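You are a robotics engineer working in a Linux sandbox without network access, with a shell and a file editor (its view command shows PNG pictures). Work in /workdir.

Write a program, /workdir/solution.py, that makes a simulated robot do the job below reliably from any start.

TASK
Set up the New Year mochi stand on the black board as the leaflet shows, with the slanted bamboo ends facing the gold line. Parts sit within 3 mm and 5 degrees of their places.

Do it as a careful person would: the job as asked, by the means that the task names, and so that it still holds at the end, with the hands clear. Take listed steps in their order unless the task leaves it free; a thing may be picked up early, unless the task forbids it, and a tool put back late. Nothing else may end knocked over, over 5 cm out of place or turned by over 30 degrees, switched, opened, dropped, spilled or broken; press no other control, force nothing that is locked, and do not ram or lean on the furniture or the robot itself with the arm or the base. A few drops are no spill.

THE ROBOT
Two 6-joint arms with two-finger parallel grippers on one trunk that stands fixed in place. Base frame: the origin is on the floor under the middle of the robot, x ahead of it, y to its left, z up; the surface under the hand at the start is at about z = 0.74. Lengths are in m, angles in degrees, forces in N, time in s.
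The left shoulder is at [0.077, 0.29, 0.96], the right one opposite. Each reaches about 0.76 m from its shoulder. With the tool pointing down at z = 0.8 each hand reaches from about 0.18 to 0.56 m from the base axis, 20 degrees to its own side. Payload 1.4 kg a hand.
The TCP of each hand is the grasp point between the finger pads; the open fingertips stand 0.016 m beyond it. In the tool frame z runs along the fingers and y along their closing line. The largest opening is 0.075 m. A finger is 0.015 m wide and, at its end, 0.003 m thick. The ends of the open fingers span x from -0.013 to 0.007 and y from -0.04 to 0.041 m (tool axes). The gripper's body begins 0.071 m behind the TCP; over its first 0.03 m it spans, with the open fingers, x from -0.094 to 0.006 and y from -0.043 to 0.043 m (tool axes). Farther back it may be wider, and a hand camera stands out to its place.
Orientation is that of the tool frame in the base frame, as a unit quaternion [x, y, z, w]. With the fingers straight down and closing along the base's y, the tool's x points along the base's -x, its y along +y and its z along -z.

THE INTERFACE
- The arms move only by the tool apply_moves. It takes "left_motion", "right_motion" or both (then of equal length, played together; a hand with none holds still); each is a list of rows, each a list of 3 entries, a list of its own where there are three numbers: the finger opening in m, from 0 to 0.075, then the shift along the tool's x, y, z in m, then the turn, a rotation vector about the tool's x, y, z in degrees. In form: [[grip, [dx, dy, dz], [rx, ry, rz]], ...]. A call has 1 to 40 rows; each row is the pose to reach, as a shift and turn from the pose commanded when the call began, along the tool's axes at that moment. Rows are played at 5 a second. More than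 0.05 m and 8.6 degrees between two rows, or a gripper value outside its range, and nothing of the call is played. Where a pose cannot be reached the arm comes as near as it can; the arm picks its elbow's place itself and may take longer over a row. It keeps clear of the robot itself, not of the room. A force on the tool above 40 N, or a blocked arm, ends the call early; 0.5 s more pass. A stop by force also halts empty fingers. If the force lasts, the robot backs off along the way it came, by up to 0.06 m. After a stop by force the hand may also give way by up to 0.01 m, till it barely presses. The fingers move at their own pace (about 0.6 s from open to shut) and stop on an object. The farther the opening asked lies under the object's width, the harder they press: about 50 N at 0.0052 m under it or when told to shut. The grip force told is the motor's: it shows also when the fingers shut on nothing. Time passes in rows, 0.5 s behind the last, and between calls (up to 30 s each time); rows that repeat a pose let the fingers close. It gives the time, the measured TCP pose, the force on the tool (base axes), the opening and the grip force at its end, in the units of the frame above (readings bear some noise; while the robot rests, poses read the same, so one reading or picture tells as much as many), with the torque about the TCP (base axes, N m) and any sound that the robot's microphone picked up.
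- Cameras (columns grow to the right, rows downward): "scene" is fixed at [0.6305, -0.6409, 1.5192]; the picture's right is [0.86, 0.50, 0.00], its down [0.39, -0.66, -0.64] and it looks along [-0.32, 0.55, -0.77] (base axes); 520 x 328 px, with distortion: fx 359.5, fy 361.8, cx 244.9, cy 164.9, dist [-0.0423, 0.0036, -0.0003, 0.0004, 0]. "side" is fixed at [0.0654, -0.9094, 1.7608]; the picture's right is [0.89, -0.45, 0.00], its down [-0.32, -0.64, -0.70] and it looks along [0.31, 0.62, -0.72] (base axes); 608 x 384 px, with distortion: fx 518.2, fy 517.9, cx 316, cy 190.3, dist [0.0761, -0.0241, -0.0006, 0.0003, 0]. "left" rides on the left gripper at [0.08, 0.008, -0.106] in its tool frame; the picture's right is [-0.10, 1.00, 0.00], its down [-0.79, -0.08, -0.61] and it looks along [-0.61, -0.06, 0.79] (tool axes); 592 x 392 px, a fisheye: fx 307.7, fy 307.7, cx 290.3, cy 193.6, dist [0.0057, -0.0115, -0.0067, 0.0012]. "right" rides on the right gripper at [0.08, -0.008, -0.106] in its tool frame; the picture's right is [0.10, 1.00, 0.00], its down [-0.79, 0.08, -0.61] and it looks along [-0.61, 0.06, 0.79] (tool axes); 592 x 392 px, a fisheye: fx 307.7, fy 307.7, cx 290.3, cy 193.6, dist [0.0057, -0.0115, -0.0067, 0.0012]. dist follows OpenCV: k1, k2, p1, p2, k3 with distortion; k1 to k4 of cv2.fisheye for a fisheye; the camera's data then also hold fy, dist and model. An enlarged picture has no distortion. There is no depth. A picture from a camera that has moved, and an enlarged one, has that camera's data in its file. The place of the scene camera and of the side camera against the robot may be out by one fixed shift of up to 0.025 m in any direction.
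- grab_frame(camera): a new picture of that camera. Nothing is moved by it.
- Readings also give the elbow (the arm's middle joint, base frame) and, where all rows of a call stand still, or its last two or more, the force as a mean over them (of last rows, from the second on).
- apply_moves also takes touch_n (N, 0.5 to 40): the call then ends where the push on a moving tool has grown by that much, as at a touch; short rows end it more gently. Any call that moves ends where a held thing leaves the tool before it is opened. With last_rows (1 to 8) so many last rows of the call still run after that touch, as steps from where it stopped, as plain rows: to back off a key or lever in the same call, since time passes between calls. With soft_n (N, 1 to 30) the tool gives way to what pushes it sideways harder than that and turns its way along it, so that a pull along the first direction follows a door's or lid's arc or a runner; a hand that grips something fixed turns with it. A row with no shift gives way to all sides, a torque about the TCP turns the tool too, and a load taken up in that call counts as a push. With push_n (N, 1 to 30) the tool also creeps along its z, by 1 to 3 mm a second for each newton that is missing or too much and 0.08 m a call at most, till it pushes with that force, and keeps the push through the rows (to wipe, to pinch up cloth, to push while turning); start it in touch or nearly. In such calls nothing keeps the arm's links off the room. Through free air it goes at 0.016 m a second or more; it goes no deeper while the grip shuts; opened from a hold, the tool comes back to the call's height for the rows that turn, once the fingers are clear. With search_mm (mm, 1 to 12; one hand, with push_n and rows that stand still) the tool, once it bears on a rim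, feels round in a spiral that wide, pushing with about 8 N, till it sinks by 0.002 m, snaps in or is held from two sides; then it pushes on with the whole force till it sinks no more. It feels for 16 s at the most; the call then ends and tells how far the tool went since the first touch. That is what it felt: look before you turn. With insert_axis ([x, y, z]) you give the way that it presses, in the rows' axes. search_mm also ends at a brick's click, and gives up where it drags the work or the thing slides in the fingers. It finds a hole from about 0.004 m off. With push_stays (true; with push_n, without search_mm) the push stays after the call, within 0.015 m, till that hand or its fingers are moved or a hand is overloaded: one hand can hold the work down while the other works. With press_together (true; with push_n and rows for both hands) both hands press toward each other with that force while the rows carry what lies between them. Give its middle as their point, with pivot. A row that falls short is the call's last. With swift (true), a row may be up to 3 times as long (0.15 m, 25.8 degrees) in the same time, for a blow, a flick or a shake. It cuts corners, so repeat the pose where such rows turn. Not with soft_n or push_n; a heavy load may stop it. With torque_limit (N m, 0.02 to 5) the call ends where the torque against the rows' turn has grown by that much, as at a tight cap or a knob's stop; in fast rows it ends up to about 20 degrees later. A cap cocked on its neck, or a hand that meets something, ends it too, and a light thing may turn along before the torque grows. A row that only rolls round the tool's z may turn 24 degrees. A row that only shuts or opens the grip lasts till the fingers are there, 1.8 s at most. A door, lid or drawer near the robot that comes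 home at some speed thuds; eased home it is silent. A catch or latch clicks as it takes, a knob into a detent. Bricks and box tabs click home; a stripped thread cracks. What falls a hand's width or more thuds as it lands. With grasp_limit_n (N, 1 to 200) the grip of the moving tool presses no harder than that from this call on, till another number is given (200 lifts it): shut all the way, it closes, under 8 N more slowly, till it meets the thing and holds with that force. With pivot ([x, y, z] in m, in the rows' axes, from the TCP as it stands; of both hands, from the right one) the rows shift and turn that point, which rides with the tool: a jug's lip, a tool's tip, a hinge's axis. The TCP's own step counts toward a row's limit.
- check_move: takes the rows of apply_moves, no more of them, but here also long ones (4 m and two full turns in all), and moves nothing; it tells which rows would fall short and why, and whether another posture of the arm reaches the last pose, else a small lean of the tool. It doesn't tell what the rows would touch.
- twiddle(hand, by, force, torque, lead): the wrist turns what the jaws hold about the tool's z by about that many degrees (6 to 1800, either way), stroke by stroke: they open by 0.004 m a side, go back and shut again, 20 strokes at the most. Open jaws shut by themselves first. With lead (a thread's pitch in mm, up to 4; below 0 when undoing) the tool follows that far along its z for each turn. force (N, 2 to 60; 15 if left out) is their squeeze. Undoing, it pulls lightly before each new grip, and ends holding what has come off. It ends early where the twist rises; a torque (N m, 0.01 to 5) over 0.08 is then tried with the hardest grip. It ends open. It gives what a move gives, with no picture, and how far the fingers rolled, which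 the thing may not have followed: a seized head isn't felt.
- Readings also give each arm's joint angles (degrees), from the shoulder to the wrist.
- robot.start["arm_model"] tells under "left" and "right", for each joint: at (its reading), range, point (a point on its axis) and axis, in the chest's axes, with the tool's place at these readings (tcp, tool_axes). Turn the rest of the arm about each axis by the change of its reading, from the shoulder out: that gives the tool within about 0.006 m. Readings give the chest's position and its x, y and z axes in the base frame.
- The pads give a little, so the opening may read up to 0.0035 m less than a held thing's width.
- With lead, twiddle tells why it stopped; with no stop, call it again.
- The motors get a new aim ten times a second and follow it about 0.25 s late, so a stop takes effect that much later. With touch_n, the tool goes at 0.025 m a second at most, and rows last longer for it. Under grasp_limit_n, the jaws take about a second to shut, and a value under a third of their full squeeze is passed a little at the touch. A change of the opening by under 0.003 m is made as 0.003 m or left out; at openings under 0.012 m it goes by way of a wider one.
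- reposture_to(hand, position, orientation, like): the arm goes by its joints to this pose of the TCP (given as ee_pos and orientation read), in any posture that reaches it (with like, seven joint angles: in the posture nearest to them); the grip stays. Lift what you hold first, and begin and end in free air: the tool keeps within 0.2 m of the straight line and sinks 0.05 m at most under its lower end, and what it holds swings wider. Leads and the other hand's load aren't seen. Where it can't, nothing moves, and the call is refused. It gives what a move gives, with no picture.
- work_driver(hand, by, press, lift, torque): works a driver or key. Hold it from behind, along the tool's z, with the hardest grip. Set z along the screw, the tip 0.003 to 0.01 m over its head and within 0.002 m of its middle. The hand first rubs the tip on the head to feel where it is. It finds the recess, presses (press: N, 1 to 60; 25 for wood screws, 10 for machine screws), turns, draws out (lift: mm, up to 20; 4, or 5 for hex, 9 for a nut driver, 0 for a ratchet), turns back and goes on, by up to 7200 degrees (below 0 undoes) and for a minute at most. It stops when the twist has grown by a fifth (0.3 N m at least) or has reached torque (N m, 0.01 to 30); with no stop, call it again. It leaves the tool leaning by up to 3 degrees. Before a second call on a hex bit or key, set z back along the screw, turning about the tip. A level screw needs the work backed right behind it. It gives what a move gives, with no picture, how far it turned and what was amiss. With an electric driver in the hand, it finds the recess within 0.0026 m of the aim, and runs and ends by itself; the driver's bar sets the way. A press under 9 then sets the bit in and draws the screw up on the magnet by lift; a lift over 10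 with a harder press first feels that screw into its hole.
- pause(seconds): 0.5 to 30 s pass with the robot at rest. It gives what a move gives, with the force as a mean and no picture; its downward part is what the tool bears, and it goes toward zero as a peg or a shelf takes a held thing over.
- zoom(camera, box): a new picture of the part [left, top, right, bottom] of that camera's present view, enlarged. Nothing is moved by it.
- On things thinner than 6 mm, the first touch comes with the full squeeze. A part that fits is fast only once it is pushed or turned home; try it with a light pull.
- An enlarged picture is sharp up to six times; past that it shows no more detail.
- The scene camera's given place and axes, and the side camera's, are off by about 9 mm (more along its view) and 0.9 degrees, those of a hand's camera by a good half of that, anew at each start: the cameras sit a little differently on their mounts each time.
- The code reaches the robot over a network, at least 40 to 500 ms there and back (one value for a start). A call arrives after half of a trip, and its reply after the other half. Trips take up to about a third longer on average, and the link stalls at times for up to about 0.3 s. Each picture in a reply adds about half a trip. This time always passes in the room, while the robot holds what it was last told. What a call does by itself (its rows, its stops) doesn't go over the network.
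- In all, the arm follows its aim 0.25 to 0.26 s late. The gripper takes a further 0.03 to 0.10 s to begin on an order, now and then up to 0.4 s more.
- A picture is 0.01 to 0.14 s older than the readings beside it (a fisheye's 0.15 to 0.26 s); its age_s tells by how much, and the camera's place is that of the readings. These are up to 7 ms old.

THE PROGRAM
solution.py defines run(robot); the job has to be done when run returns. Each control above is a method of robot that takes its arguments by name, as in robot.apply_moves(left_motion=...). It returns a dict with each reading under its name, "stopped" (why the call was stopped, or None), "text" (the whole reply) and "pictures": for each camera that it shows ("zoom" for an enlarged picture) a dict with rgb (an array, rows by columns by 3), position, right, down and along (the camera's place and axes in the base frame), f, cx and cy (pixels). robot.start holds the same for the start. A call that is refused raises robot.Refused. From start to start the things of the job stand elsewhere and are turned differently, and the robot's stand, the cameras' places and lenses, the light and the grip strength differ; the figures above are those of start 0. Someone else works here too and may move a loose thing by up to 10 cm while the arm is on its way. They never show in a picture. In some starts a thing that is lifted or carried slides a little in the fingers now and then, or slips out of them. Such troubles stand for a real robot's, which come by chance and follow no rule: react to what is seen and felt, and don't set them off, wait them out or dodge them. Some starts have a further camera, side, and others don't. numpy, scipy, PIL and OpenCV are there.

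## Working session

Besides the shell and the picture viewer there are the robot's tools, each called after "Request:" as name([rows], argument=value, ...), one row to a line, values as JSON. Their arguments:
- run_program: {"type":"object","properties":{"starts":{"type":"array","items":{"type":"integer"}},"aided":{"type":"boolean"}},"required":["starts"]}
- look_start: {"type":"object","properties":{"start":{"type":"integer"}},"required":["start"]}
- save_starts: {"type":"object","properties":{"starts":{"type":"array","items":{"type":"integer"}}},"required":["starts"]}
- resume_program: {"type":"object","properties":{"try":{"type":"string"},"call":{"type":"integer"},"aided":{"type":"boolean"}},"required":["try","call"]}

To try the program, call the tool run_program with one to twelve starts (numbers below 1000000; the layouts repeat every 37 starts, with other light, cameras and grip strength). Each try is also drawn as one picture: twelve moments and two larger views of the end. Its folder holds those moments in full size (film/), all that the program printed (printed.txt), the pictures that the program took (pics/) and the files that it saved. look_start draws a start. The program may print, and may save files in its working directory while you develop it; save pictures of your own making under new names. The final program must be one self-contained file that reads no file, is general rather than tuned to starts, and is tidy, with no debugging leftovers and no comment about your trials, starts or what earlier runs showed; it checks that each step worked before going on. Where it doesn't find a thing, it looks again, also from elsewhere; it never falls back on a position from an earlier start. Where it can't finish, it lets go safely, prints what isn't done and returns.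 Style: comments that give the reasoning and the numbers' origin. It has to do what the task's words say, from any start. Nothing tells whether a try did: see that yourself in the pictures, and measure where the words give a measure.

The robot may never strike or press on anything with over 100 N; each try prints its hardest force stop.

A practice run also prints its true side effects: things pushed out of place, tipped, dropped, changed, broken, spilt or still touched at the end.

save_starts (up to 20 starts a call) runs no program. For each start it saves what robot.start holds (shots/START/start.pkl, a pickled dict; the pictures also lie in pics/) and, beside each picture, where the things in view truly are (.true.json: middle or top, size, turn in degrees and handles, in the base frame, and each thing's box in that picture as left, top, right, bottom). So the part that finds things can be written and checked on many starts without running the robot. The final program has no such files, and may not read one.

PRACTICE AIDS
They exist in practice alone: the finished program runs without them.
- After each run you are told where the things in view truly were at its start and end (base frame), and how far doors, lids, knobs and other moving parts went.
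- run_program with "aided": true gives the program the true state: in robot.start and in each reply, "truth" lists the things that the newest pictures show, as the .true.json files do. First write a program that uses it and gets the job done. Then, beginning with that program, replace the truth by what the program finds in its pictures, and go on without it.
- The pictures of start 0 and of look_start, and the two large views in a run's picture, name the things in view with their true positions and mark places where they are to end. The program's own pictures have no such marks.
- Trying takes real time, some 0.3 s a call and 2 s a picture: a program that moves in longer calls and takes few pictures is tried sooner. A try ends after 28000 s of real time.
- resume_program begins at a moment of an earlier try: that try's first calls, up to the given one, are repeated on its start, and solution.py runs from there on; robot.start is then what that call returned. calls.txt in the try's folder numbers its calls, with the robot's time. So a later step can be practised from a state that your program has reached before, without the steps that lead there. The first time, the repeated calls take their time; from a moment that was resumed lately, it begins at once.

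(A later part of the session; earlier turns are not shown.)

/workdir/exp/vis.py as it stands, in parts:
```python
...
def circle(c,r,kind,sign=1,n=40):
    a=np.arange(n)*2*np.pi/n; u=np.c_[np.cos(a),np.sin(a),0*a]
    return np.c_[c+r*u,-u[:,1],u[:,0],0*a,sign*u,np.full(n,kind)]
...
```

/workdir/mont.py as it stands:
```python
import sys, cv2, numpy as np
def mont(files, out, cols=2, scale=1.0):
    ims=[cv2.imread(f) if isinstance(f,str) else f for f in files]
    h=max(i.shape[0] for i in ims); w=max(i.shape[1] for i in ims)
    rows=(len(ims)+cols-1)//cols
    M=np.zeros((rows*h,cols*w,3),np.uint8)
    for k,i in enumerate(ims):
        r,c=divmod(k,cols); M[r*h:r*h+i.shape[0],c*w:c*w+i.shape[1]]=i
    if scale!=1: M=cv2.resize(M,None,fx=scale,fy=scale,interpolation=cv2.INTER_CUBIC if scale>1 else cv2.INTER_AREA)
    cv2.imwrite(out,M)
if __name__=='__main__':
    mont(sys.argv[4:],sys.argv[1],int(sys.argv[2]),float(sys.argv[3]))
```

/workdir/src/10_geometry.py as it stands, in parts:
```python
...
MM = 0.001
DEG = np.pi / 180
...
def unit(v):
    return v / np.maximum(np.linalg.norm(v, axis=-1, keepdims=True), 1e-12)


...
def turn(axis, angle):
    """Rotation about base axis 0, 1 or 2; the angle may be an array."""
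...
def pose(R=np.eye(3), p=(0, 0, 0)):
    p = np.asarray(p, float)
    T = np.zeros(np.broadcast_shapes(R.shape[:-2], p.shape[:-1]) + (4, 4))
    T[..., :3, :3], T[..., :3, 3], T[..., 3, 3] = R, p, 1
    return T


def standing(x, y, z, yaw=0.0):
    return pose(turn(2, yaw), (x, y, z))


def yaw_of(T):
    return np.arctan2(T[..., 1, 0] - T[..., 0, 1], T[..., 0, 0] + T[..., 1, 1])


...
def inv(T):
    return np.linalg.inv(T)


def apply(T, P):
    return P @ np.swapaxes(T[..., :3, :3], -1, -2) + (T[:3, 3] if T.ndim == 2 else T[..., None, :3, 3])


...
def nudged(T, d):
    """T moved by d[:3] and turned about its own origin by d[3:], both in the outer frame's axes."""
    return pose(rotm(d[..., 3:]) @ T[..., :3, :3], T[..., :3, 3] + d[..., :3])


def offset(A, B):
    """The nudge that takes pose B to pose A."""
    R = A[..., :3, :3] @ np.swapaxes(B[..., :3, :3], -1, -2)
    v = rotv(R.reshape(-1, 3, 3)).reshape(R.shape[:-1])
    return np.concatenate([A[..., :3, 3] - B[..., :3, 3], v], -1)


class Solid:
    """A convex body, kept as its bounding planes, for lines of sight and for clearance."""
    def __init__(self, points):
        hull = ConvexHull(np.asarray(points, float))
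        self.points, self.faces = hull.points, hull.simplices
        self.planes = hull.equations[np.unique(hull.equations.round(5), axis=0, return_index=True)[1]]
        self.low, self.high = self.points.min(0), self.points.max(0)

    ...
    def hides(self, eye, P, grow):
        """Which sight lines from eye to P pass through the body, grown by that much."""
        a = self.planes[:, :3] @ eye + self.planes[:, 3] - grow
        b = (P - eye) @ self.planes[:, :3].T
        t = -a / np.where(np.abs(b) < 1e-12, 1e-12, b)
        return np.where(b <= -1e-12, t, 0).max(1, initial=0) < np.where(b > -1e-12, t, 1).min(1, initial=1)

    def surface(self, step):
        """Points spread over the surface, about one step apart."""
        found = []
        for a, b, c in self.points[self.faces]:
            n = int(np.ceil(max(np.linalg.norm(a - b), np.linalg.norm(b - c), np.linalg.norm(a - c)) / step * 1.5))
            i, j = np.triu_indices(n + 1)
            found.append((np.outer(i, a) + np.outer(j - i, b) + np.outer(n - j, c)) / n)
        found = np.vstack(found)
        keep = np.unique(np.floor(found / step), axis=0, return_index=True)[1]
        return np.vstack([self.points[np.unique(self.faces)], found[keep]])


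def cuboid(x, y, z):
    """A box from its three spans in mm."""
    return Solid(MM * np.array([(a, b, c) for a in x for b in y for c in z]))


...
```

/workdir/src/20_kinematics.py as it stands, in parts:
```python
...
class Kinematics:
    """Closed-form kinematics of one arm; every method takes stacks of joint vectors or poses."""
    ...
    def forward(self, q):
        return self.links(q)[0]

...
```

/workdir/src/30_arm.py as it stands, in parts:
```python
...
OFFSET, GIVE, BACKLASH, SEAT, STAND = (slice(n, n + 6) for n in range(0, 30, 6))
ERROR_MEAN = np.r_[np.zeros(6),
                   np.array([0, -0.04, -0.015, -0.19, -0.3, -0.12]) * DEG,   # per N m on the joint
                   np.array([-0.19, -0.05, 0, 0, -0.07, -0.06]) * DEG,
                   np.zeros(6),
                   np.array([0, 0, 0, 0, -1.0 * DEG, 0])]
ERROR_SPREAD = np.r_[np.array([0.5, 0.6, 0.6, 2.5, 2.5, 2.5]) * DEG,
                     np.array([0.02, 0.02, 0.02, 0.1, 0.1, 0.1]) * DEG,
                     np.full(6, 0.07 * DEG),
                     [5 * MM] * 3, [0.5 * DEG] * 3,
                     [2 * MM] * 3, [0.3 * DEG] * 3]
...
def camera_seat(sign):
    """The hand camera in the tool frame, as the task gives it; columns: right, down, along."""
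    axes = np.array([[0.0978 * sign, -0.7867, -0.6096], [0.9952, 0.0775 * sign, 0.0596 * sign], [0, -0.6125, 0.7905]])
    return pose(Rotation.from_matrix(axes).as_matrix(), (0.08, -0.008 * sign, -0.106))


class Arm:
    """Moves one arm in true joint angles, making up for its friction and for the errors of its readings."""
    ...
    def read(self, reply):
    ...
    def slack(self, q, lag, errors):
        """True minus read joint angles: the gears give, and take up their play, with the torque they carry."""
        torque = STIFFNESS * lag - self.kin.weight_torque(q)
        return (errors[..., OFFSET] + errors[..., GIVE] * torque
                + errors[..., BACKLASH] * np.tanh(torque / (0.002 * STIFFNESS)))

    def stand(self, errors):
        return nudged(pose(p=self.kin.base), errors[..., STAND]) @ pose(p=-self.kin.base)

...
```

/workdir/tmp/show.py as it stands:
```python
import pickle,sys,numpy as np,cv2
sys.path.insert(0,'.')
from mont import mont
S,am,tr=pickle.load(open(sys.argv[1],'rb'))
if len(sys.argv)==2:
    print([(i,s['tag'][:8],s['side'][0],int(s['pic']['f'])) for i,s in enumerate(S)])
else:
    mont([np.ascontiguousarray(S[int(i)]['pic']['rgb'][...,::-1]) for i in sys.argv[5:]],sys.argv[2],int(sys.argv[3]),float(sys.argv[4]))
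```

View /workdir/tmp/a.png

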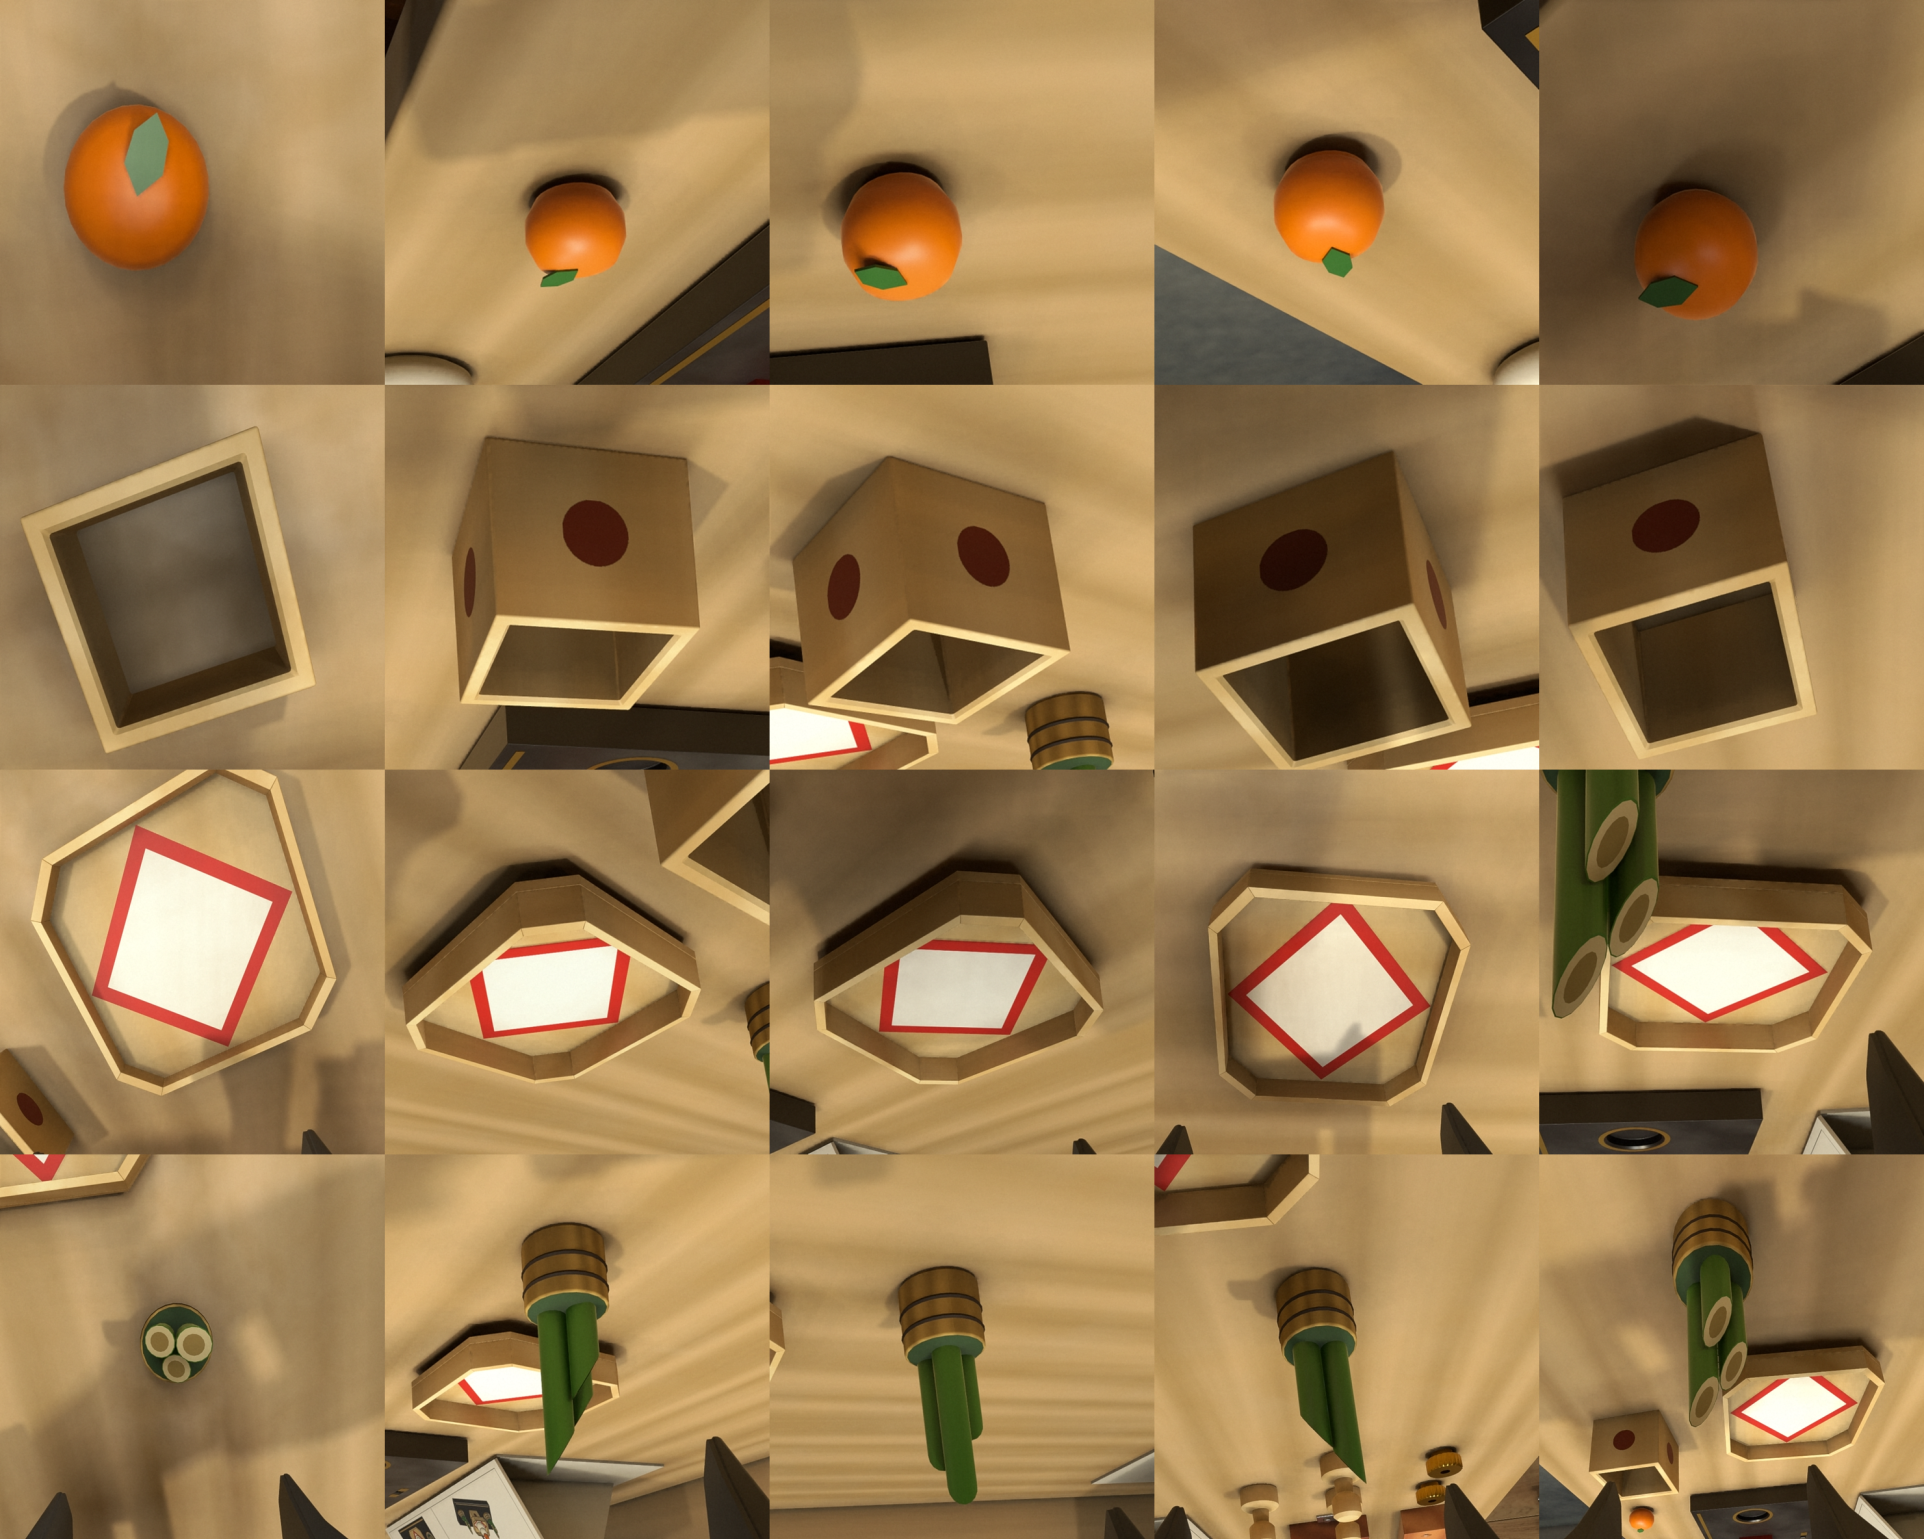

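```bash
cd /workdir; python3 tmp/show.py runs/007_start2/shots.pkl tmp/a.png 5 0.65 $(seq 29 43) 45 47 54 56 57
```

```text
(no output)
```

View /workdir/tmp/a.png

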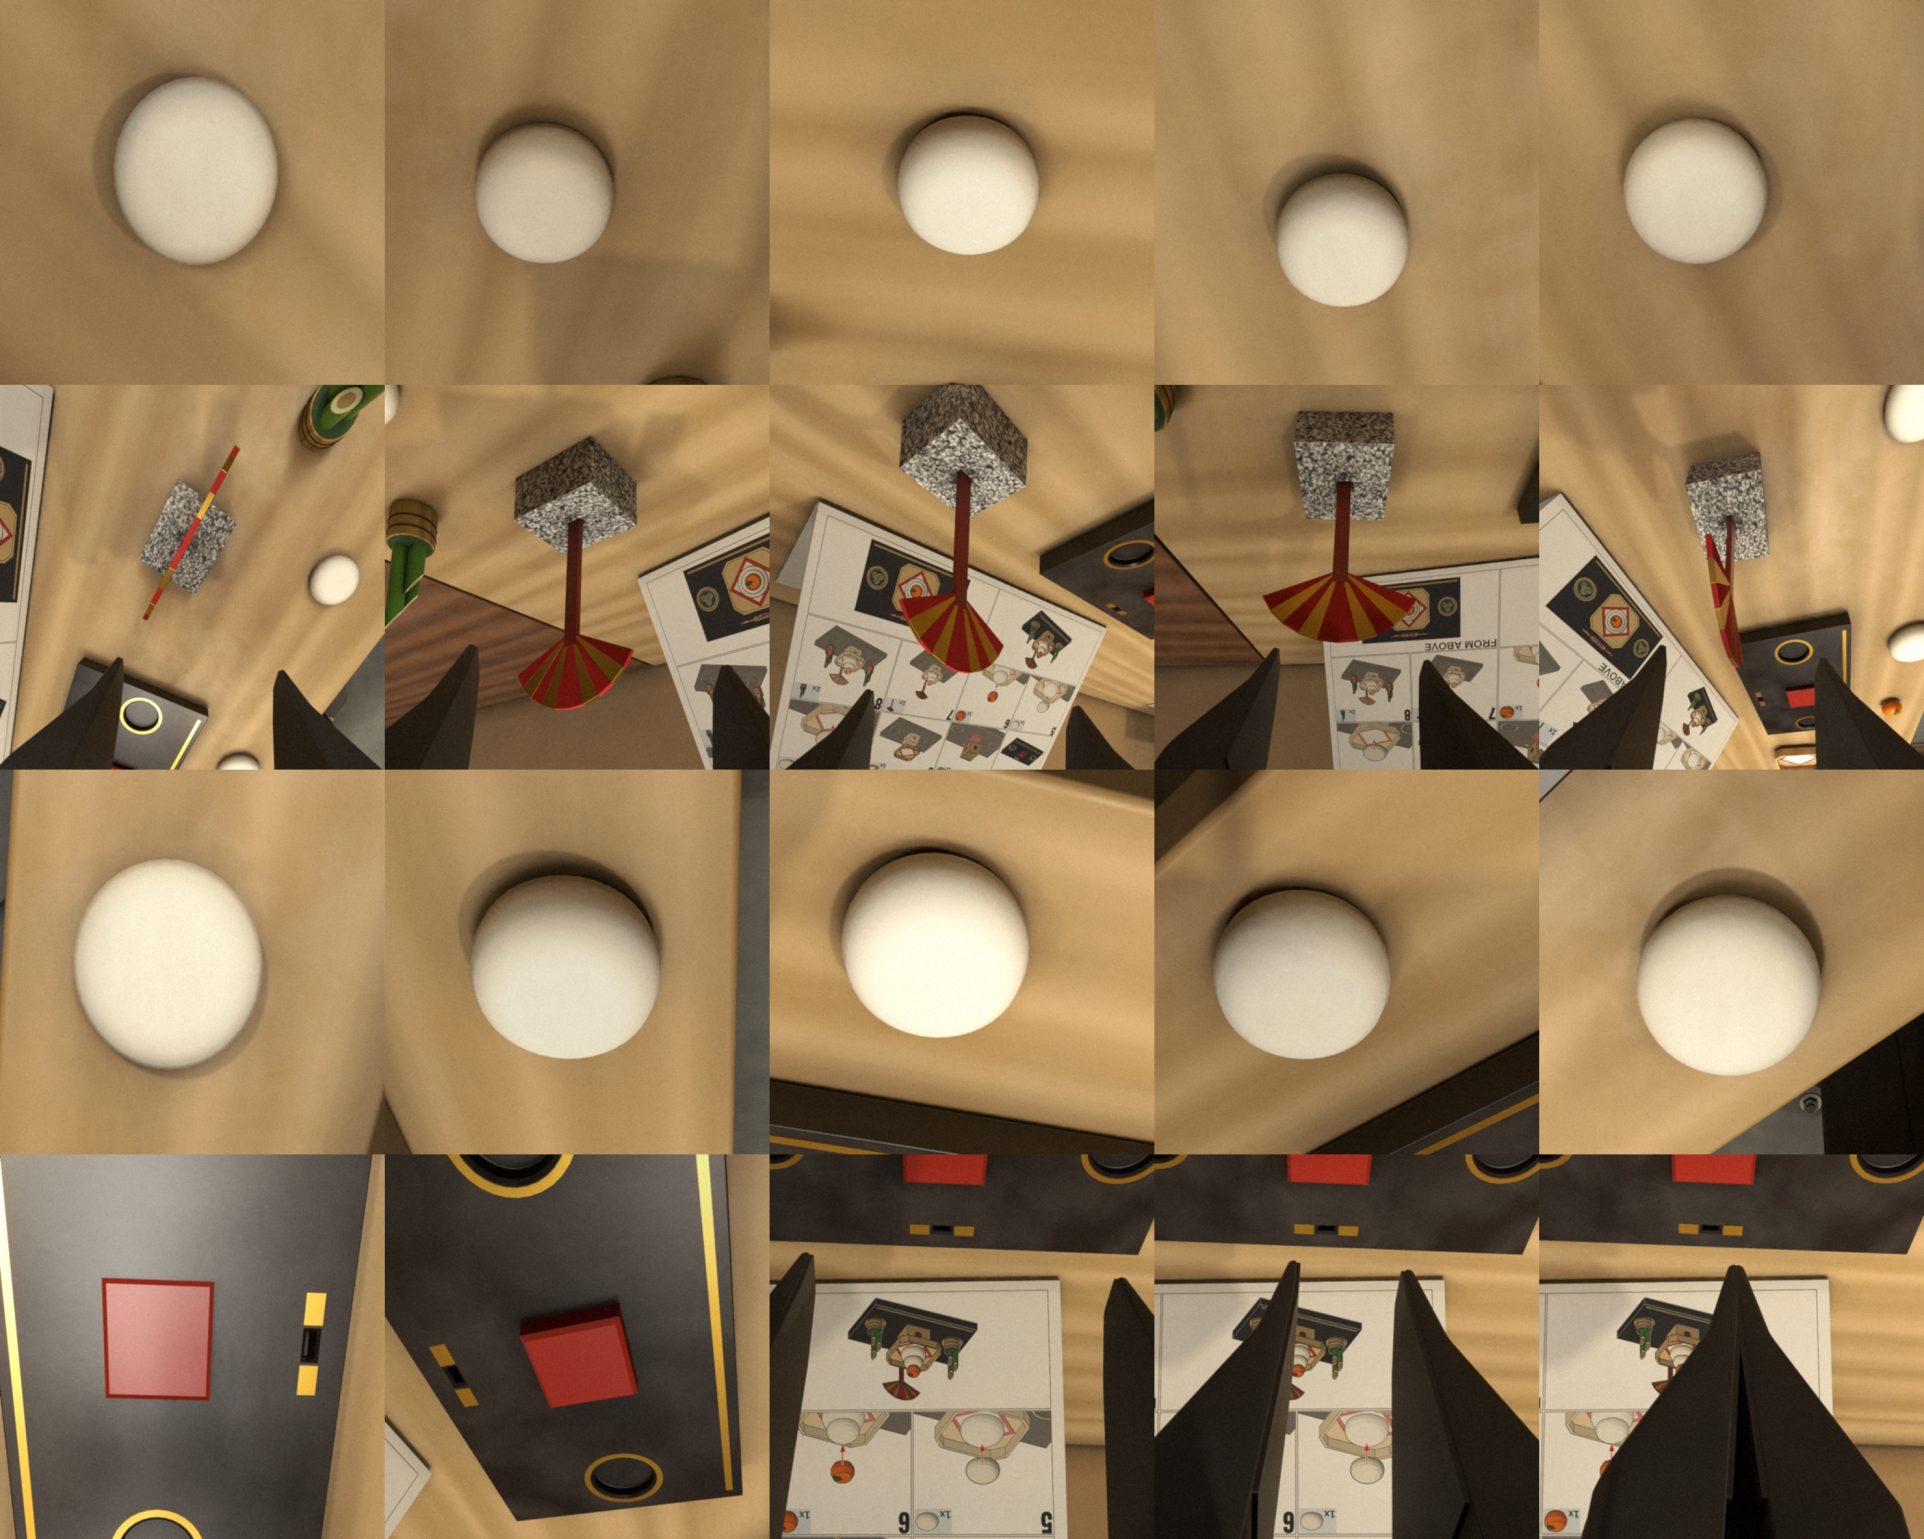

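```bash
cd /workdir; python3 - <<'E'
import pickle,numpy as np
for f in('10_geometry','20_kinematics','30_arm'): exec(open(f'src/{f}.py').read())
np.set_printoptions(precision=3,suppress=True,linewidth=200)
def camT(p): return pose(Rotation.from_matrix(np.c_[p['right'],p['down'],p['along']]).as_matrix(),p['position'])
out=[]
for s in range(20):
    st=pickle.load(open(f'shots/{s}/start.pkl','rb'))
    class R: start=st
    for side in('left','right'):
        a=Arm(R,side); p=st['pictures'][side]
        out.append(np.r_[offset(inv(a.kin.forward(a.q))@camT(p),camera_seat(a.kin.sign))*[1e3,1e3,1e3,57,57,57],p['f'],p['cx'],p['cy'],p['rgb'].shape[:2],p['dist']])
out=np.array(out); print(out.mean(0),out.std(0),out.min(0),out.max(0),sep='\n')
S,am,tr=pickle.load(open('runs/007_start2/shots.pkl','rb'))
for s in S[:60:6]+S[44:46]:
    k=Kinematics({'arm_model':am,'chest position':[0,0,.96]},s['side']); p=s['pic']
    print(offset(inv(k.forward(s['q']))@camT(p),camera_seat(k.sign))*[1e3,1e3,1e3,57,57,57],{k:v for k,v in p.items() if k not in('rgb','position','right','down','along')})
print([ (t['name'],t['centre'],t['size'],t['yaw']) for t in tr if 'leaf' in t['name']])
import json,glob
for s in range(20):
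    for f in sorted(glob.glob(f'shots/{s}/pics/*.true.json')):
        L=[t for t in json.load(open(f))['things'] if t['name']=='mochi stand leaflet']
        if L: print(s,L[0]['centre'],L[0]['yaw'],end='; '); break
E
```

```text
[ -0.751   0.172  -0.851   0.006   0.01    0.006 307.7   290.3   193.6   392.    592.      0.006  -0.012  -0.007   0.001]
[0.574 0.612 0.349 0.058 0.05  0.062 0.    0.    0.    0.    0.    0.    0.    0.    0.   ]
[ -1.95   -0.99   -1.42   -0.108  -0.132  -0.091 307.7   290.3   193.6   392.    592.      0.006  -0.011  -0.007   0.001]
[  0.366   1.194   0.262   0.153   0.103   0.138 307.7   290.3   193.6   392.    592.      0.006  -0.011  -0.007   0.001]
[-0.495 -1.191 -0.464 -0.018  0.026 -0.02 ] {'f': 1493.9, 'cx': 227.4, 'cy': 1110.7, 'age_s': 0.234}
[-0.999  0.728 -0.235  0.018  0.002 -0.039] {'f': 1411.1, 'cx': 227.7, 'cy': 941.1, 'age_s': 0.207}
[-1.131  0.568 -0.123 -0.004  0.025  0.008] {'f': 882.8, 'cx': 242.0, 'cy': 680.7, 'age_s': 0.236}
[-0.781 -1.05  -0.55  -0.009  0.028 -0.062] {'f': 805.0, 'cx': 242.8, 'cy': 609.1, 'age_s': 0.217}
[-1.218  0.162 -1.275 -0.009  0.084  0.004] {'f': 848.8, 'cx': 298.6, 'cy': 705.2, 'age_s': 0.24}
[-0.302  0.918 -1.236  0.006 -0.001  0.028] {'f': 1353.5, 'cx': 302.8, 'cy': 997.0, 'age_s': 0.259}
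[-1.542  0.58  -0.067 -0.045  0.006  0.026] {'f': 593.9, 'cx': 300.7, 'cy': 550.1, 'age_s': 0.231}
[-0.77   1.01  -1.28  -0.027  0.044  0.004] {'f': 1353.5, 'cx': 292.2, 'cy': 997.0, 'age_s': 0.259}
[-1.371  0.65  -0.887 -0.041  0.063 -0.019] {'f': 307.7, 'cx': 290.3, 'cy': 193.6, 'fy': 307.7, 'dist': array([ 0.006, -0.011, -0.007,  0.001]), 'model': 'fisheye', 'age_s': 0.259}
[-1.203  1.037 -1.027 -0.021 -0.009 -0.083] {'f': 896.5, 'cx': 280.2, 'cy': 274.8, 'age_s': 0.236}
[ 0.232  0.468 -1.103  0.005  0.02   0.025] {'f': 307.7, 'cx': 290.3, 'cy': 193.6, 'fy': 307.7, 'dist': array([ 0.006, -0.011, -0.007,  0.001]), 'model': 'fisheye', 'age_s': 0.239}
[ 0.232  0.468 -1.103  0.003  0.02   0.03 ] {'f': 956.7, 'cx': 296.9, 'cy': 739.9, 'age_s': 0.231}
[]
4 [0.717, -0.127, 0.873] -95.0; 7 [0.673, 0.043, 0.873] -82.0; 8 [0.722, -0.059, 0.873] -92.0; 11 [0.709, 0.115, 0.873] -87.0; 13 [0.663, 0.006, 0.873] -92.0; 14 [0.687, -0.038, 0.873] -100.0; 16 [0.704, 0.033, 0.873] -88.0; 19 [0.686, 0.025, 0.873] -91.0; 
```

```bash
cd /workdir; python3 - <<'E'
s=open('src/10_geometry.py').read()
s=s.replace('''        self.points, self.faces = hull.points, hull.simplices
''','''        self.points, self.faces = hull.points, hull.simplices
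        self.face_planes, self.neighbours = hull.equations, hull.neighbors
''')
s=s.replace('''    def surface(self, step):''','''    def outline(self, eye):
        """The edges between faces that turn toward the eye and faces that don't: ends and outward directions."""
        front = self.face_planes[:, :3] @ eye + self.face_planes[:, 3] > 0
        face, corner = np.nonzero(front[:, None] & ~front[self.neighbours])
        outward = unit(self.face_planes[face, :3] + self.face_planes[self.neighbours[face, corner], :3])
        return self.points[self.faces[face, (corner + 1) % 3]], self.points[self.faces[face, (corner + 2) % 3]], outward

    def surface(self, step):''')
open('src/10_geometry.py','w').write(s)
E
cat > src/40_vision.py <<'E'


# ---------------------------------------------------------------- pictures, and fitting a shape's edges to them

# How the logarithm of (red, green, blue) changes from outside an edge to inside it. Ratios of
# colours don't change with the light, the exposure or the camera's colour cast.
LIGHT, DARK, RED, GREEN, WARM, COOL, PALE, ANY = range(8)
CONTRAST = np.array([[0.4, 0.4, 0.2], [-0.4, -0.4, -0.2], [1.2, -1.2, 0], [-1.5, 1.5, 0],
                     [1, 0, -1], [-1, 0, 1], [-0.6, 0, 1.2], [0, 0, 0]])
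GAMMA = 1.7  # with this, blurred edges lie where they should


class View:
    """A picture with its lens, the camera's pose, and the things that may stand in the way."""

    def __init__(self, picture, camera, screens=()):
        self.rgb = np.asarray(picture["rgb"])
        self.camera, self.eye, self.screens = camera, camera[:3, 3], list(screens)
        self.f = np.array([picture["f"], picture.get("fy", picture["f"])])
        self.centre = np.array([picture["cx"], picture["cy"]])
        self.dist = np.r_[picture.get("dist", []), np.zeros(5)][:5]
        self.fisheye = picture.get("model") == "fisheye"
        self.blurred = {0: (self.rgb.astype(np.float32) / 255) ** GAMMA}

    def distortion(self, r):
        k = self.dist
        return np.polyval([k[3], k[2], k[1], k[0], 1] if self.fisheye else [k[4], k[1], k[0], 1], np.minimum(r * r, 2))

    def project(self, P):
        C = (P - self.eye) @ self.camera[:3, :3]
        side = np.hypot(C[..., 0], C[..., 1]) + 1e-12
        r = np.arctan2(side, C[..., 2]) if self.fisheye else side / np.maximum(C[..., 2], 1e-4)
        return C[..., :2] * (r * self.distortion(r) / side)[..., None] * self.f + self.centre

    def rays(self, uv):
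        xy = (uv - self.centre) / self.f
        r = seen = np.linalg.norm(xy, axis=-1, keepdims=True)
        for _ in range(6):
            r = seen / self.distortion(r)
        angle = r if self.fisheye else np.arctan(r)
        return np.concatenate([unit(xy) * np.sin(angle), np.cos(angle)], -1) @ self.camera[:3, :3].T

    def on_level(self, uv, z):
        rays = self.rays(uv)
        return self.eye + rays * (z - self.eye[2]) / np.minimum(rays[..., 2:], -1e-3)

    def shows(self, P, ignore=None):
        """Which points lie in the picture (a fisheye's is a disc of 57 degrees) with nothing known before them."""
        uv, size = self.project(P), self.rgb.shape[1::-1]
        shown = np.all((uv > 3) & (uv < np.array(size) - 4), -1)
        shown &= unit(P - self.eye) @ self.camera[:3, 2] > np.cos(57 * DEG)
        for owner, T, solids, grow in self.screens:
            if owner is not ignore and shown.any():
                back = inv(T)
                for solid in solids:
                    shown[shown] = ~solid.hides(apply(back, self.eye), apply(back, P[shown]), grow)
        return shown

    def colours(self, uv, blur=0):
        """Linear colours at an array (rows, columns, 2) of pixels, from the picture blurred by 0, 1, 2, 4... pixels."""
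        level = 0 if blur < 0.7 else 2 ** int(round(np.log2(max(blur, 1))))
        if level not in self.blurred:
            self.blurred[level] = cv2.GaussianBlur(self.blurred[0], None, level)
        return cv2.remap(self.blurred[level], uv.astype(np.float32), None, cv2.INTER_LINEAR,
                         borderMode=cv2.BORDER_REPLICATE)


def logs(colours):
    return np.log(colours + 0.012) / GAMMA  # the floor keeps the grain of black areas down


def edge_points(a, b, outward, kind, step):
    """Points one step apart along the lines from a to b; each row: place, direction, outward direction, kind."""
    lengths = np.linalg.norm(b - a, axis=1)
    ends = np.cumsum(lengths)
    along = np.arange(step / 2, lengths.sum(), step)
    i = np.searchsorted(ends, along)
    direction = unit(b - a)[i]
    return np.c_[b[i] - direction * (ends[i] - along)[:, None], direction, outward[i], np.full(len(i), kind)]


def figure(corners, kind, step=2, hollow=False):
    """The border of a flat convex figure, given in mm; the kind tells how its inside (or, if hollow, its outside) looks."""
    a = np.asarray(corners, float) * MM
    b = np.roll(a, -1, 0)
    away, along = a - a.mean(0), unit(b - a)
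    outward = unit(away - along * (away * along).sum(1)[:, None])
    return edge_points(a, b, -outward if hollow else outward, kind, step * MM)


def rectangle(x, y, z):
    return [(x[0], y[0], z), (x[1], y[0], z), (x[1], y[1], z), (x[0], y[1], z)]


def ellipse(centre, u, v, sides=48):
    angles = np.arange(sides)[:, None] * 2 * np.pi / sides
    return centre + np.cos(angles) * u + np.sin(angles) * v


class Shape:
    """What a thing looks like: painted or sharp edges, bodies whose outlines show, and the solids it is made of."""

    def __init__(self, solids, marks=(), outlines=(), step=2):
        self.solids, self.outlines, self.step = solids, outlines, step * MM
        self.marks = np.vstack([np.zeros((0, 10)), *marks])
        self.corners = np.vstack([solid.points for solid in solids])

    def edges(self, view, T):
        """The edge points that the view should show, if the shape stands at T; in the outer frame."""
        eye = apply(inv(T), view.eye)
        E = np.vstack([self.marks] + [edge_points(*body.outline(eye), kind, self.step) for body, kind in self.outlines])
        for solid in self.solids:
            E = E[~solid.hides(eye, E[:, :3], -0.15 * MM)]
        E = np.c_[apply(T, E[:, :3]), E[:, 3:6] @ T[:3, :3].T, E[:, 6:9] @ T[:3, :3].T, E[:, 9]]
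        return E[view.shows(E[:, :3], self)]


class Sighting:
    """The picture's profiles across a shape's expected edges, and how the edges would shift with its pose."""
    TAPS = np.arange(-16, 17)

    def __init__(self, view, shape, T, reach):
        E = shape.edges(view, T)
        P, self.kind = E[:, :3], E[:, 9].astype(int)
        self.uv = view.project(P)
        shift = np.stack([view.project(P + d) - self.uv for d in np.eye(3) * 1e-5], -1) * 1e5
        along = unit(np.einsum("nij,nj->ni", shift, E[:, 3:6]))
        across = along[:, ::-1] * [-1, 1]
        self.across = across * np.sign(np.einsum("ni,nij,nj->n", across, shift, E[:, 6:9]) + 1e-9)[:, None]
        gain = np.einsum("ni,nij->nj", self.across, shift)
        self.J = np.c_[gain, np.cross(P - T[:3, 3], gain)]
        self.count = len(E)
        if self.count < 12:
            return
        self.step = max(0.5, 2.5 * np.sqrt(np.mean(np.sum((self.J * reach) ** 2, 1))) / 14)
        taps = self.uv[:, None] + self.TAPS[:, None] * self.step * self.across[:, None]
        self.profile = sum(view.colours(taps + k * self.step * 2 * along[:, None], 0.7 * self.step) for k in (-1, 0, 1)) / 3
        change = self.slope(logs(self.profile))
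        wanted = np.einsum("ntc,nc->nt", change, CONTRAST[self.kind])
        other = np.linalg.norm(change, axis=2) * np.where(self.kind == ANY, 0.6, 0.12)[:, None]
        self.strength = np.maximum(wanted, other)  # an edge of another kind counts too, but far less

    @staticmethod
    def slope(values):
        return values[:, :-4] + values[:, 1:-3] / 2 - values[:, 3:-1] / 2 - values[:, 4:]

    def vote(self, nudges):
        """How well each nudge of the pose lays the edges on changes of the right kind."""
        merit = self.strength / (self.strength + 0.25)
        taps = np.clip(np.rint(self.J @ nudges.T / self.step).astype(int) + 14, 0, 28)
        return np.take_along_axis(merit, taps, 1).mean(0)

    def nearest(self):
        """For each point: the offset of the best edge near it, in pixels, and how clear that edge is (0 to 1)."""
        s, rows = self.strength, np.arange(self.count)
        peak = np.zeros(s.shape, bool)
        peak[:, 2:-2] = (s[:, 2:-2] >= s[:, 1:-3]) & (s[:, 2:-2] > s[:, 3:-1])
        rank = peak * np.sqrt(s) * np.exp(-(self.TAPS[2:-2] / 8.0) ** 2)
        j = np.clip(rank.argmax(1), 2, 26)
        clear = np.clip(s[rows, j] * peak[rows, j] / 0.15 - 0.2, 0, 1)
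        # The logarithm draws an edge toward its dark side, so its exact place comes from the linear colours.
        change = self.slope(self.profile)
        linear = np.einsum("ntc,nc->nt", change, change[rows, j])
        for _ in range(2):
            j = np.clip(j + np.argmax([linear[rows, j + k] for k in (-1, 0, 1)], 0) - 1, 1, 27)
        a, b, c = (linear[rows, j + k] for k in (-1, 0, 1))
        return (j - 14 + np.clip((a - c) / np.minimum(2 * (a - 2 * b + c), -1e-12), -1, 1)) * self.step, clear


Fit = collections.namedtuple("Fit", "pose information quality count")
TRIALS = np.random.default_rng(0).normal(size=(1500, 6)) * np.linspace(0, 1.3, 1500)[:, None] ** 0.3


def fit(views, shape, T, spread, reach=None):
    """The shape's pose, from a guess that is off by about the spread (three shifts, three turns).
    Votes over random nudges find the right edges; robust least squares then lays the shape on them.
    The quality is the share of the expected edge points that have a clear edge within a pixel."""
    guess, prior = T, np.diag(1 / np.square(spread))
    reach = np.array(spread if reach is None else reach, float)
    fine_rounds = 0
    while fine_rounds < 3:
        sightings = [s for s in (Sighting(view, shape, T, reach) for view in views) if s.count >= 12]
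        if not sightings:
            return Fit(T, np.zeros((6, 6)), 0.0, 0)
        step = max(s.step for s in sightings)
        if step > 0.5:
            nudges = TRIALS * reach
            strayed = (offset(T, guess) + nudges) / spread
            votes = sum(s.vote(nudges) for s in sightings) / len(sightings) - 0.002 * np.sum(strayed ** 2, 1)
            T = nudged(T, nudges[np.argsort(votes)[-5:]].mean(0))
        if step < 1.2:
            J = np.vstack([s.J for s in sightings])
            found, clear = np.hstack([s.nearest() for s in sightings]) if step <= 0.5 else (None, None)
            if found is not None:
                fine_rounds += 1
                d = np.zeros(6)
                for scale in (3, 2, 1.4, 1, 1)[2 * (fine_rounds > 1):]:
                    weight = clear / (1 + ((found - J @ d) / scale) ** 2) ** 2
                    information = J.T @ (J * weight[:, None])
                    d = np.linalg.solve(information + prior, J.T @ (weight * found) - prior @ offset(T, guess))
                T = nudged(T, d)
        reach *= 0.5
    return Fit(T, information, float(np.mean(clear * (np.abs(found - J @ d) < 1))), len(J))
E
sed -i '1i import collections' src/10_geometry.py
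cat > dev.py <<'E'
import pickle,glob,sys,time,json,os
import numpy as np
np.set_printoptions(precision=3,suppress=True,linewidth=200)
from mont import mont
for _f in sorted(glob.glob('/workdir/src/*.py')): exec(compile(open(_f).read(),_f,'exec'))
class Stub:
    def __init__(s,start): s.start=start
def load_start(n): return pickle.load(open(f'/workdir/shots/{n}/start.pkl','rb'))
def draw(view,items,scale=2,rad=1.0):
    im=cv2.resize(np.ascontiguousarray(view.rgb[...,::-1]),None,fx=scale,fy=scale,interpolation=cv2.INTER_CUBIC)
    for shape,T in items:
        s=Sighting(view,shape,T,np.zeros(6))
        if s.count<12: continue
        f,c=s.nearest()
        for uv,ok in zip(s.uv,(c>.3)&(np.abs(f)<1)):
            cv2.circle(im,tuple(np.round(((uv+.5)*scale-.5)*16).astype(int)),int(16*rad),(255,255,0) if ok else (255,0,255),-1,cv2.LINE_AA,4)
    return im
def crop(im,view,shape,T,scale=2,pad=25):
    uv=view.project(apply(T,shape.corners))*scale; a=np.maximum(uv.min(0)-pad,0).astype(int); b=(uv.max(0)+pad).astype(int)
    return im[a[1]:b[1],a[0]:b[0]]
def fitsize(im,n):
    k=n/max(im.shape[:2]); return cv2.resize(im,None,fx=k,fy=k,interpolation=cv2.INTER_AREA if k<1 else cv2.INTER_CUBIC)
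E
cat > tmp/shapes0.py <<'E'
def board_shape(p=None):
    slab=cuboid((-70,82),(-130,130),(-22,0))
    block=Solid(MM*np.array([c for w,z in((22.8,0),(22.8,8.3),(21.3,10)) for c in rectangle((-w,w),(-w,w),z)]))
    marks=[figure(ellipse([0,y,0],[r,0,0],[0,r,0]),WARM,3,r<22) for y in(-98,98) for r in(24,20.2)]
    marks+=[figure(rectangle((-64,-60),(-122,122),0),WARM,4)]
    marks+=[figure(rectangle((62,70),y,0),WARM) for y in((7.6,20),(-20,-7.6))]
    top=Solid(MM*np.array(rectangle((-70,82),(-130,130),0)+rectangle((-70,82),(-130,130),-22)))
    return Shape([slab,block],marks,[(block,RED),(slab,COOL)],3)
E
cat > tmp/t1.py <<'E'
from dev import *
exec(open('tmp/shapes0.py').read())
B=board_shape()
old=pickle.load(open('tmp/cal.pkl','rb')); i=0; out=[]; ims=[]; rng=np.random.default_rng(0)
HAND=[Solid(MM*np.array([(x,s*(37.5+y),z) for x,z,ys in((7,14,(0,3)),(-6,14,(0,3)),(7,-70,(2,26)),(-55,-38,(1,18)),(-94,-57,(2,26)),(-94,-70,(2,26)),(7,-57,(2,26))) for y in ys])) for s in(1,-1)]+[cuboid((-94,9),(-45,45),(-90,-68))]
t0=time.time()
for st in(0,2,3):
    S,am,tr=pickle.load(open(f'runs/006_start{st}/shots.pkl','rb'))
    for s in S:
        if s['tag']=='fixed': continue
        o=old[i]; i+=1
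        if s['tag']!='board': continue
        v=View(s['pic'],o['cam0'],[(1,pose(s['R'],s['p']),HAND,.006)])
        sp=np.array([.006,.006,.006,.03,.03,.03])
        f=fit([v],B,nudged(o['T'],rng.normal(size=6)*sp),sp)
        out.append(np.r_[offset(f.pose,o['T'])*[1e3,1e3,1e3,57,57,57],f.quality,f.count])
        if len(ims)<4 and f.quality<.7: ims.append(draw(v,[(B,f.pose)],1.5))
out=np.array(out); print((time.time()-t0)/len(out),np.median(out,0),np.percentile(np.abs(out),90,axis=0),out[(np.abs(out[:,:3]).max(1)>1.5)|(out[:,6]<.6)],sep='\n')
if ims: mont(ims,'tmp/a.png',2)
E
PYTHONPATH=. python3 tmp/t1.py
```

```text
Traceback (most recent call last):
  File "/workdir/tmp/t1.py", line 1, in <module>
    from dev import *
  File "/workdir/dev.py", line 4, in <module>
    from mont import mont
  File "/workdir/mont.py", line 1, in <module>
    import sys, cv2, numpy as np
ModuleNotFoundError: No module named 'cv2'
```

```bash
cd /workdir; echo $PYTHONPATH; sed -i '1i import sys; sys.path.insert(0,".")' tmp/t1.py; python3 tmp/t1.py
```

```text
0.028540997794180206
[  0.495   0.022  -0.662   0.016   0.012  -0.02    0.934 664.   ]
[  1.151   1.45    1.613   0.288   0.247   0.146   0.968 704.   ]
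[[  0.646   1.572  -1.856   0.251  -0.621   0.036   0.911 676.   ]
 [  3.715  -2.396  -3.261  -0.649  -0.509  -0.563   0.93  704.   ]
 [  1.507  -1.243  -1.47   -0.235  -0.256  -0.133   0.948 663.   ]
 [  1.662  -1.243  -1.653  -0.361  -0.273  -0.245   0.935 679.   ]
 [ -0.023  -1.557  -0.702   0.127   0.149  -0.067   0.956 704.   ]
 [  1.156   1.303  -1.998   0.38   -0.288   0.153   0.826 650.   ]
 [  1.576   0.881  -2.174   0.218  -0.288   0.083   0.914 691.   ]
 [  0.491   1.196  -1.777   0.25   -0.138  -0.046   0.811 603.   ]
 [  2.137   0.875  -1.091   0.125   0.218   0.057   0.88  704.   ]
 [  2.276   1.474  -1.631   0.217  -0.119   0.101   0.917 682.   ]
 [  1.901   1.359  -1.675   0.288  -0.164   0.193   0.936 664.   ]
 [  4.017   4.879  -4.537   0.216  -0.566   0.008   0.82  704.   ]
 [  1.632  -0.411  -1.331  -0.378   0.11   -0.232   0.916 704.   ]
 [ -0.228  -2.027  -1.128   0.049   0.018  -0.056   0.878 704.   ]
 [  2.007  -2.493  -2.485  -0.357  -0.437  -0.121   0.811 661.   ]
 [  0.749  -0.53   -1.659   0.023  -0.013  -0.041   0.858 608.   ]
 [ -1.261  -5.17   -1.025  -0.457   2.31    1.503   0.111 245.   ]
 [ -0.07   -2.16   -0.797   0.187   0.23   -0.045   0.851 704.   ]
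 [  0.406   1.09   -2.372   0.624  -0.242   0.242   0.849 596.   ]
 [  0.047   1.662  -1.28   -0.101   0.108   0.014   0.81  623.   ]
 [  0.494   1.489  -2.041   0.35   -0.211   0.168   0.865 609.   ]
 [  0.624   1.636  -1.629   0.229  -0.382   0.036   0.878 696.   ]]
```

```bash
cd /workdir; cat > src/60_calibration.py <<'E'


# ---------------------------------------------------------------- calibration

FINGERTIPS = np.array([0, 0, 0.012])


class Calibration:
    """Finds both arms' errors and the board's place together, from pictures of the board and of the fingers."""

    def __init__(self, arms):
        self.arms = arms
        self.records = {arm: [] for arm in arms}
        self.tips = {}

    def add(self, arm, view, found):
        # Edges are good to about 0.5 pixels; the error model itself to 0.25 mm and 0.05 degrees.
        noise = np.linalg.inv(found.information / 0.5 ** 2 + np.eye(6)) + np.diag([0.25 * MM] * 3 + [0.05 * DEG] * 3) ** 2
        self.records[arm].append((arm.q, arm.aim - arm.q, view.camera, found.pose,
                                  np.linalg.cholesky(np.linalg.inv(noise)).T))

    def misfit(self, arm, errors, board):
        """Weighted differences between what the arm saw and what it should have; errors and board are stacks."""
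        parts = [(errors - ERROR_MEAN) / ERROR_SPREAD]
        seat = arm.seat(errors)
        if arm in self.tips:
            parts.append((apply(seat, self.tips[arm][None])[:, 0] - FINGERTIPS) / (0.3 * MM))
        if self.records[arm]:
            q, lag, assumed, seen, weights = map(np.array, zip(*self.records[arm]))
            cameras = arm.stand(errors)[:, None] @ arm.kin.forward(q + arm.slack(q, lag, errors[:, None])) @ seat[:, None]
            miss = np.einsum("nij,knj->kni", weights, offset(assumed @ inv(cameras) @ board[:, None], seen))
            parts.append(miss.reshape(len(errors), -1))
        return np.hstack(parts)

    def solve(self, board):
        """Updates the arms' errors and returns the board's pose."""
        x = np.r_[self.arms[0].errors, self.arms[1].errors, board[:2, 3], yaw_of(board)]
        scale = np.r_[ERROR_SPREAD, ERROR_SPREAD, 0.01, 0.01, 0.05]
        for _ in range(4):
            X = x + np.vstack([np.zeros(len(x)), np.diag(scale) * 1e-3])
            boards = pose(turn(2, X[:, -1]), np.c_[X[:, -3:-1], np.full(len(X), board[2, 3])])
            R = np.hstack([self.misfit(arm, errors, boards) for arm, errors in zip(self.arms, np.split(X[:, :-3], 2, 1))])
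            x = x - scale * np.linalg.lstsq((R[1:] - R[0]).T * 1e3, R[0], rcond=None)[0]
        self.arms[0].errors, self.arms[1].errors = np.split(x[:-3], 2)
        return standing(x[-3], x[-2], board[2, 3], x[-1])
E
cat > tmp/t2.py <<'E'
from dev import *
exec(open('tmp/shapes0.py').read())
old=pickle.load(open('tmp/cal.pkl','rb'))
HAND=[Solid(MM*np.array([(x,s*(37.5+y),z) for x,z,ys in((7,14,(0,3)),(-6,14,(0,3)),(7,-70,(2,26)),(-55,-38,(1,18)),(-94,-57,(2,26)),(-94,-70,(2,26)),(7,-57,(2,26))) for y in ys])) for s in(1,-1)]+[cuboid((-94,9),(-45,45),(-90,-68))]
DATA={}; i=0
for st in(0,2,3):
    S,am,tr=pickle.load(open(f'runs/006_start{st}/shots.pkl','rb')); DATA[st]=[]
    for s in S:
        if s['tag']=='fixed': continue
        o=old[i]; i+=1
        if s['tag']=='board' and o['good']>.7: DATA[st].append((s,o))
def calib(st,B,nmax=99,verbose=True,usold=False):
    stub=Stub(load_start(st)); arms={s:Arm(stub,s) for s in('left','right')}; C=Calibration(list(arms.values())); T=Calibration(list(arms.values()))
    for s,o in DATA[st]:
        a=arms[s['side']]; a.q,a.aim=s['q'],s['cq']
        v=View(s['pic'],o['cam0'],[(1,pose(s['R'],s['p']),HAND,.006)])
        f=fit([v],B,o['T'],np.array([.02]*3+[.1]*3),np.array([.001]*3+[.004]*3))
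        if usold: f=Fit(o['T'],o['H'],1,1)
        if f.quality>.6:
            if len(C.records[a])<nmax: C.add(a,v,f)
            else: T.add(a,v,f)
    b=C.solve(o['B']); res=[]
    for a in arms.values():
        q,lag,ass,seen,w=map(np.array,zip(*(T.records[a] or C.records[a])))
        cam=a.stand(a.errors)@a.kin.forward(q+a.slack(q,lag,a.errors))@a.seat()
        res.append(np.sqrt(np.mean(offset(cam@inv(ass)@seen,b)**2,0))*[1e3,1e3,1e3,57,57,57])
        if verbose: print(st,a.side[0],a.errors[OFFSET]/DEG,a.errors[SEAT]*[1e3,1e3,1e3,57,57,57],a.errors[STAND]*[1e3,1e3,1e3,57,57,57])
    if verbose: print('  board',offset(b,o['B'])*[1e3,1e3,1e3,57,57,57])
    return np.mean(res,0),arms,b
if __name__=='__main__':
    B=board_shape()
    print('old',np.mean([calib(st,B,verbose=False,usold=True)[0] for st in DATA],0))
    print('slab',np.mean([calib(st,B,verbose=False)[0] for st in DATA],0))
    B2=Shape(B.solids,[B.marks],B.outlines[:1],3)
    print('noslab',np.mean([calib(st,B2,verbose=False)[0] for st in DATA],0))
    B3=Shape(B.solids,[B.marks],[],3)
    print('marks only',np.mean([calib(st,B3,verbose=False)[0] for st in DATA],0))
    for n in(3,4,6,10): print(n,np.mean([calib(st,B2,n,verbose=False)[0] for st in DATA],0))
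    for st in DATA: calib(st,B2)
E
python3 tmp/t2.py
```

```text
old [0.219 0.281 0.24  0.09  0.082 0.071]
slab [0.378 0.414 0.477 0.154 0.146 0.11 ]
noslab [0.274 0.331 0.407 0.206 0.173 0.109]
marks only [0.249 0.283 0.291 0.132 0.11  0.074]
3 [1.179 0.767 0.609 0.285 0.179 0.136]
4 [0.522 0.625 0.537 0.29  0.186 0.15 ]
6 [0.414 0.511 0.556 0.285 0.18  0.14 ]
10 [0.436 0.407 0.491 0.24  0.212 0.123]
0 l [ 0.313  0.435 -0.106 -1.87   0.781  2.108] [ 4.201  2.928 -4.234 -0.461 -0.321 -0.141] [-1.176  1.283  0.182 -0.023 -0.871 -0.112]
0 r [-0.448  0.289 -0.115 -0.453 -1.459  0.088] [-0.362  0.967 -5.698  0.124 -0.12  -0.017] [ 1.176 -1.283 -0.494 -0.147 -0.819 -0.162]
  board [ 4.388 -0.598  0.     0.     0.    -0.206]
2 l [-0.636  0.779 -0.23   1.83  -0.789 -1.898] [ 5.083 -0.239 -6.645  0.035 -0.167  0.088] [ 2.632  2.19  -2.263 -0.039 -1.252  0.228]
2 r [ 1.076  0.633  0.028 -1.618  1.108  3.169] [-0.498 -2.627 -5.341 -0.264  0.408  0.183] [-2.632 -2.19  -0.393  0.248 -1.04   0.387]
  board [-0.164  8.255  0.     0.     0.     0.848]
3 l [ 0.823  0.973  0.271 -1.075  1.538  1.999] [ 0.588  4.598 -1.171 -0.63  -0.065 -0.178] [-2.377  0.227 -1.125 -0.304 -1.358 -0.298]
3 r [-0.723  0.333  0.293  2.067 -0.779  0.761] [-6.844  3.376  3.291  0.566  0.295 -0.033] [ 2.377 -0.227 -2.285  0.119 -0.861 -0.258]
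  board [-3.839 -3.646  0.     0.     0.    -0.717]
```

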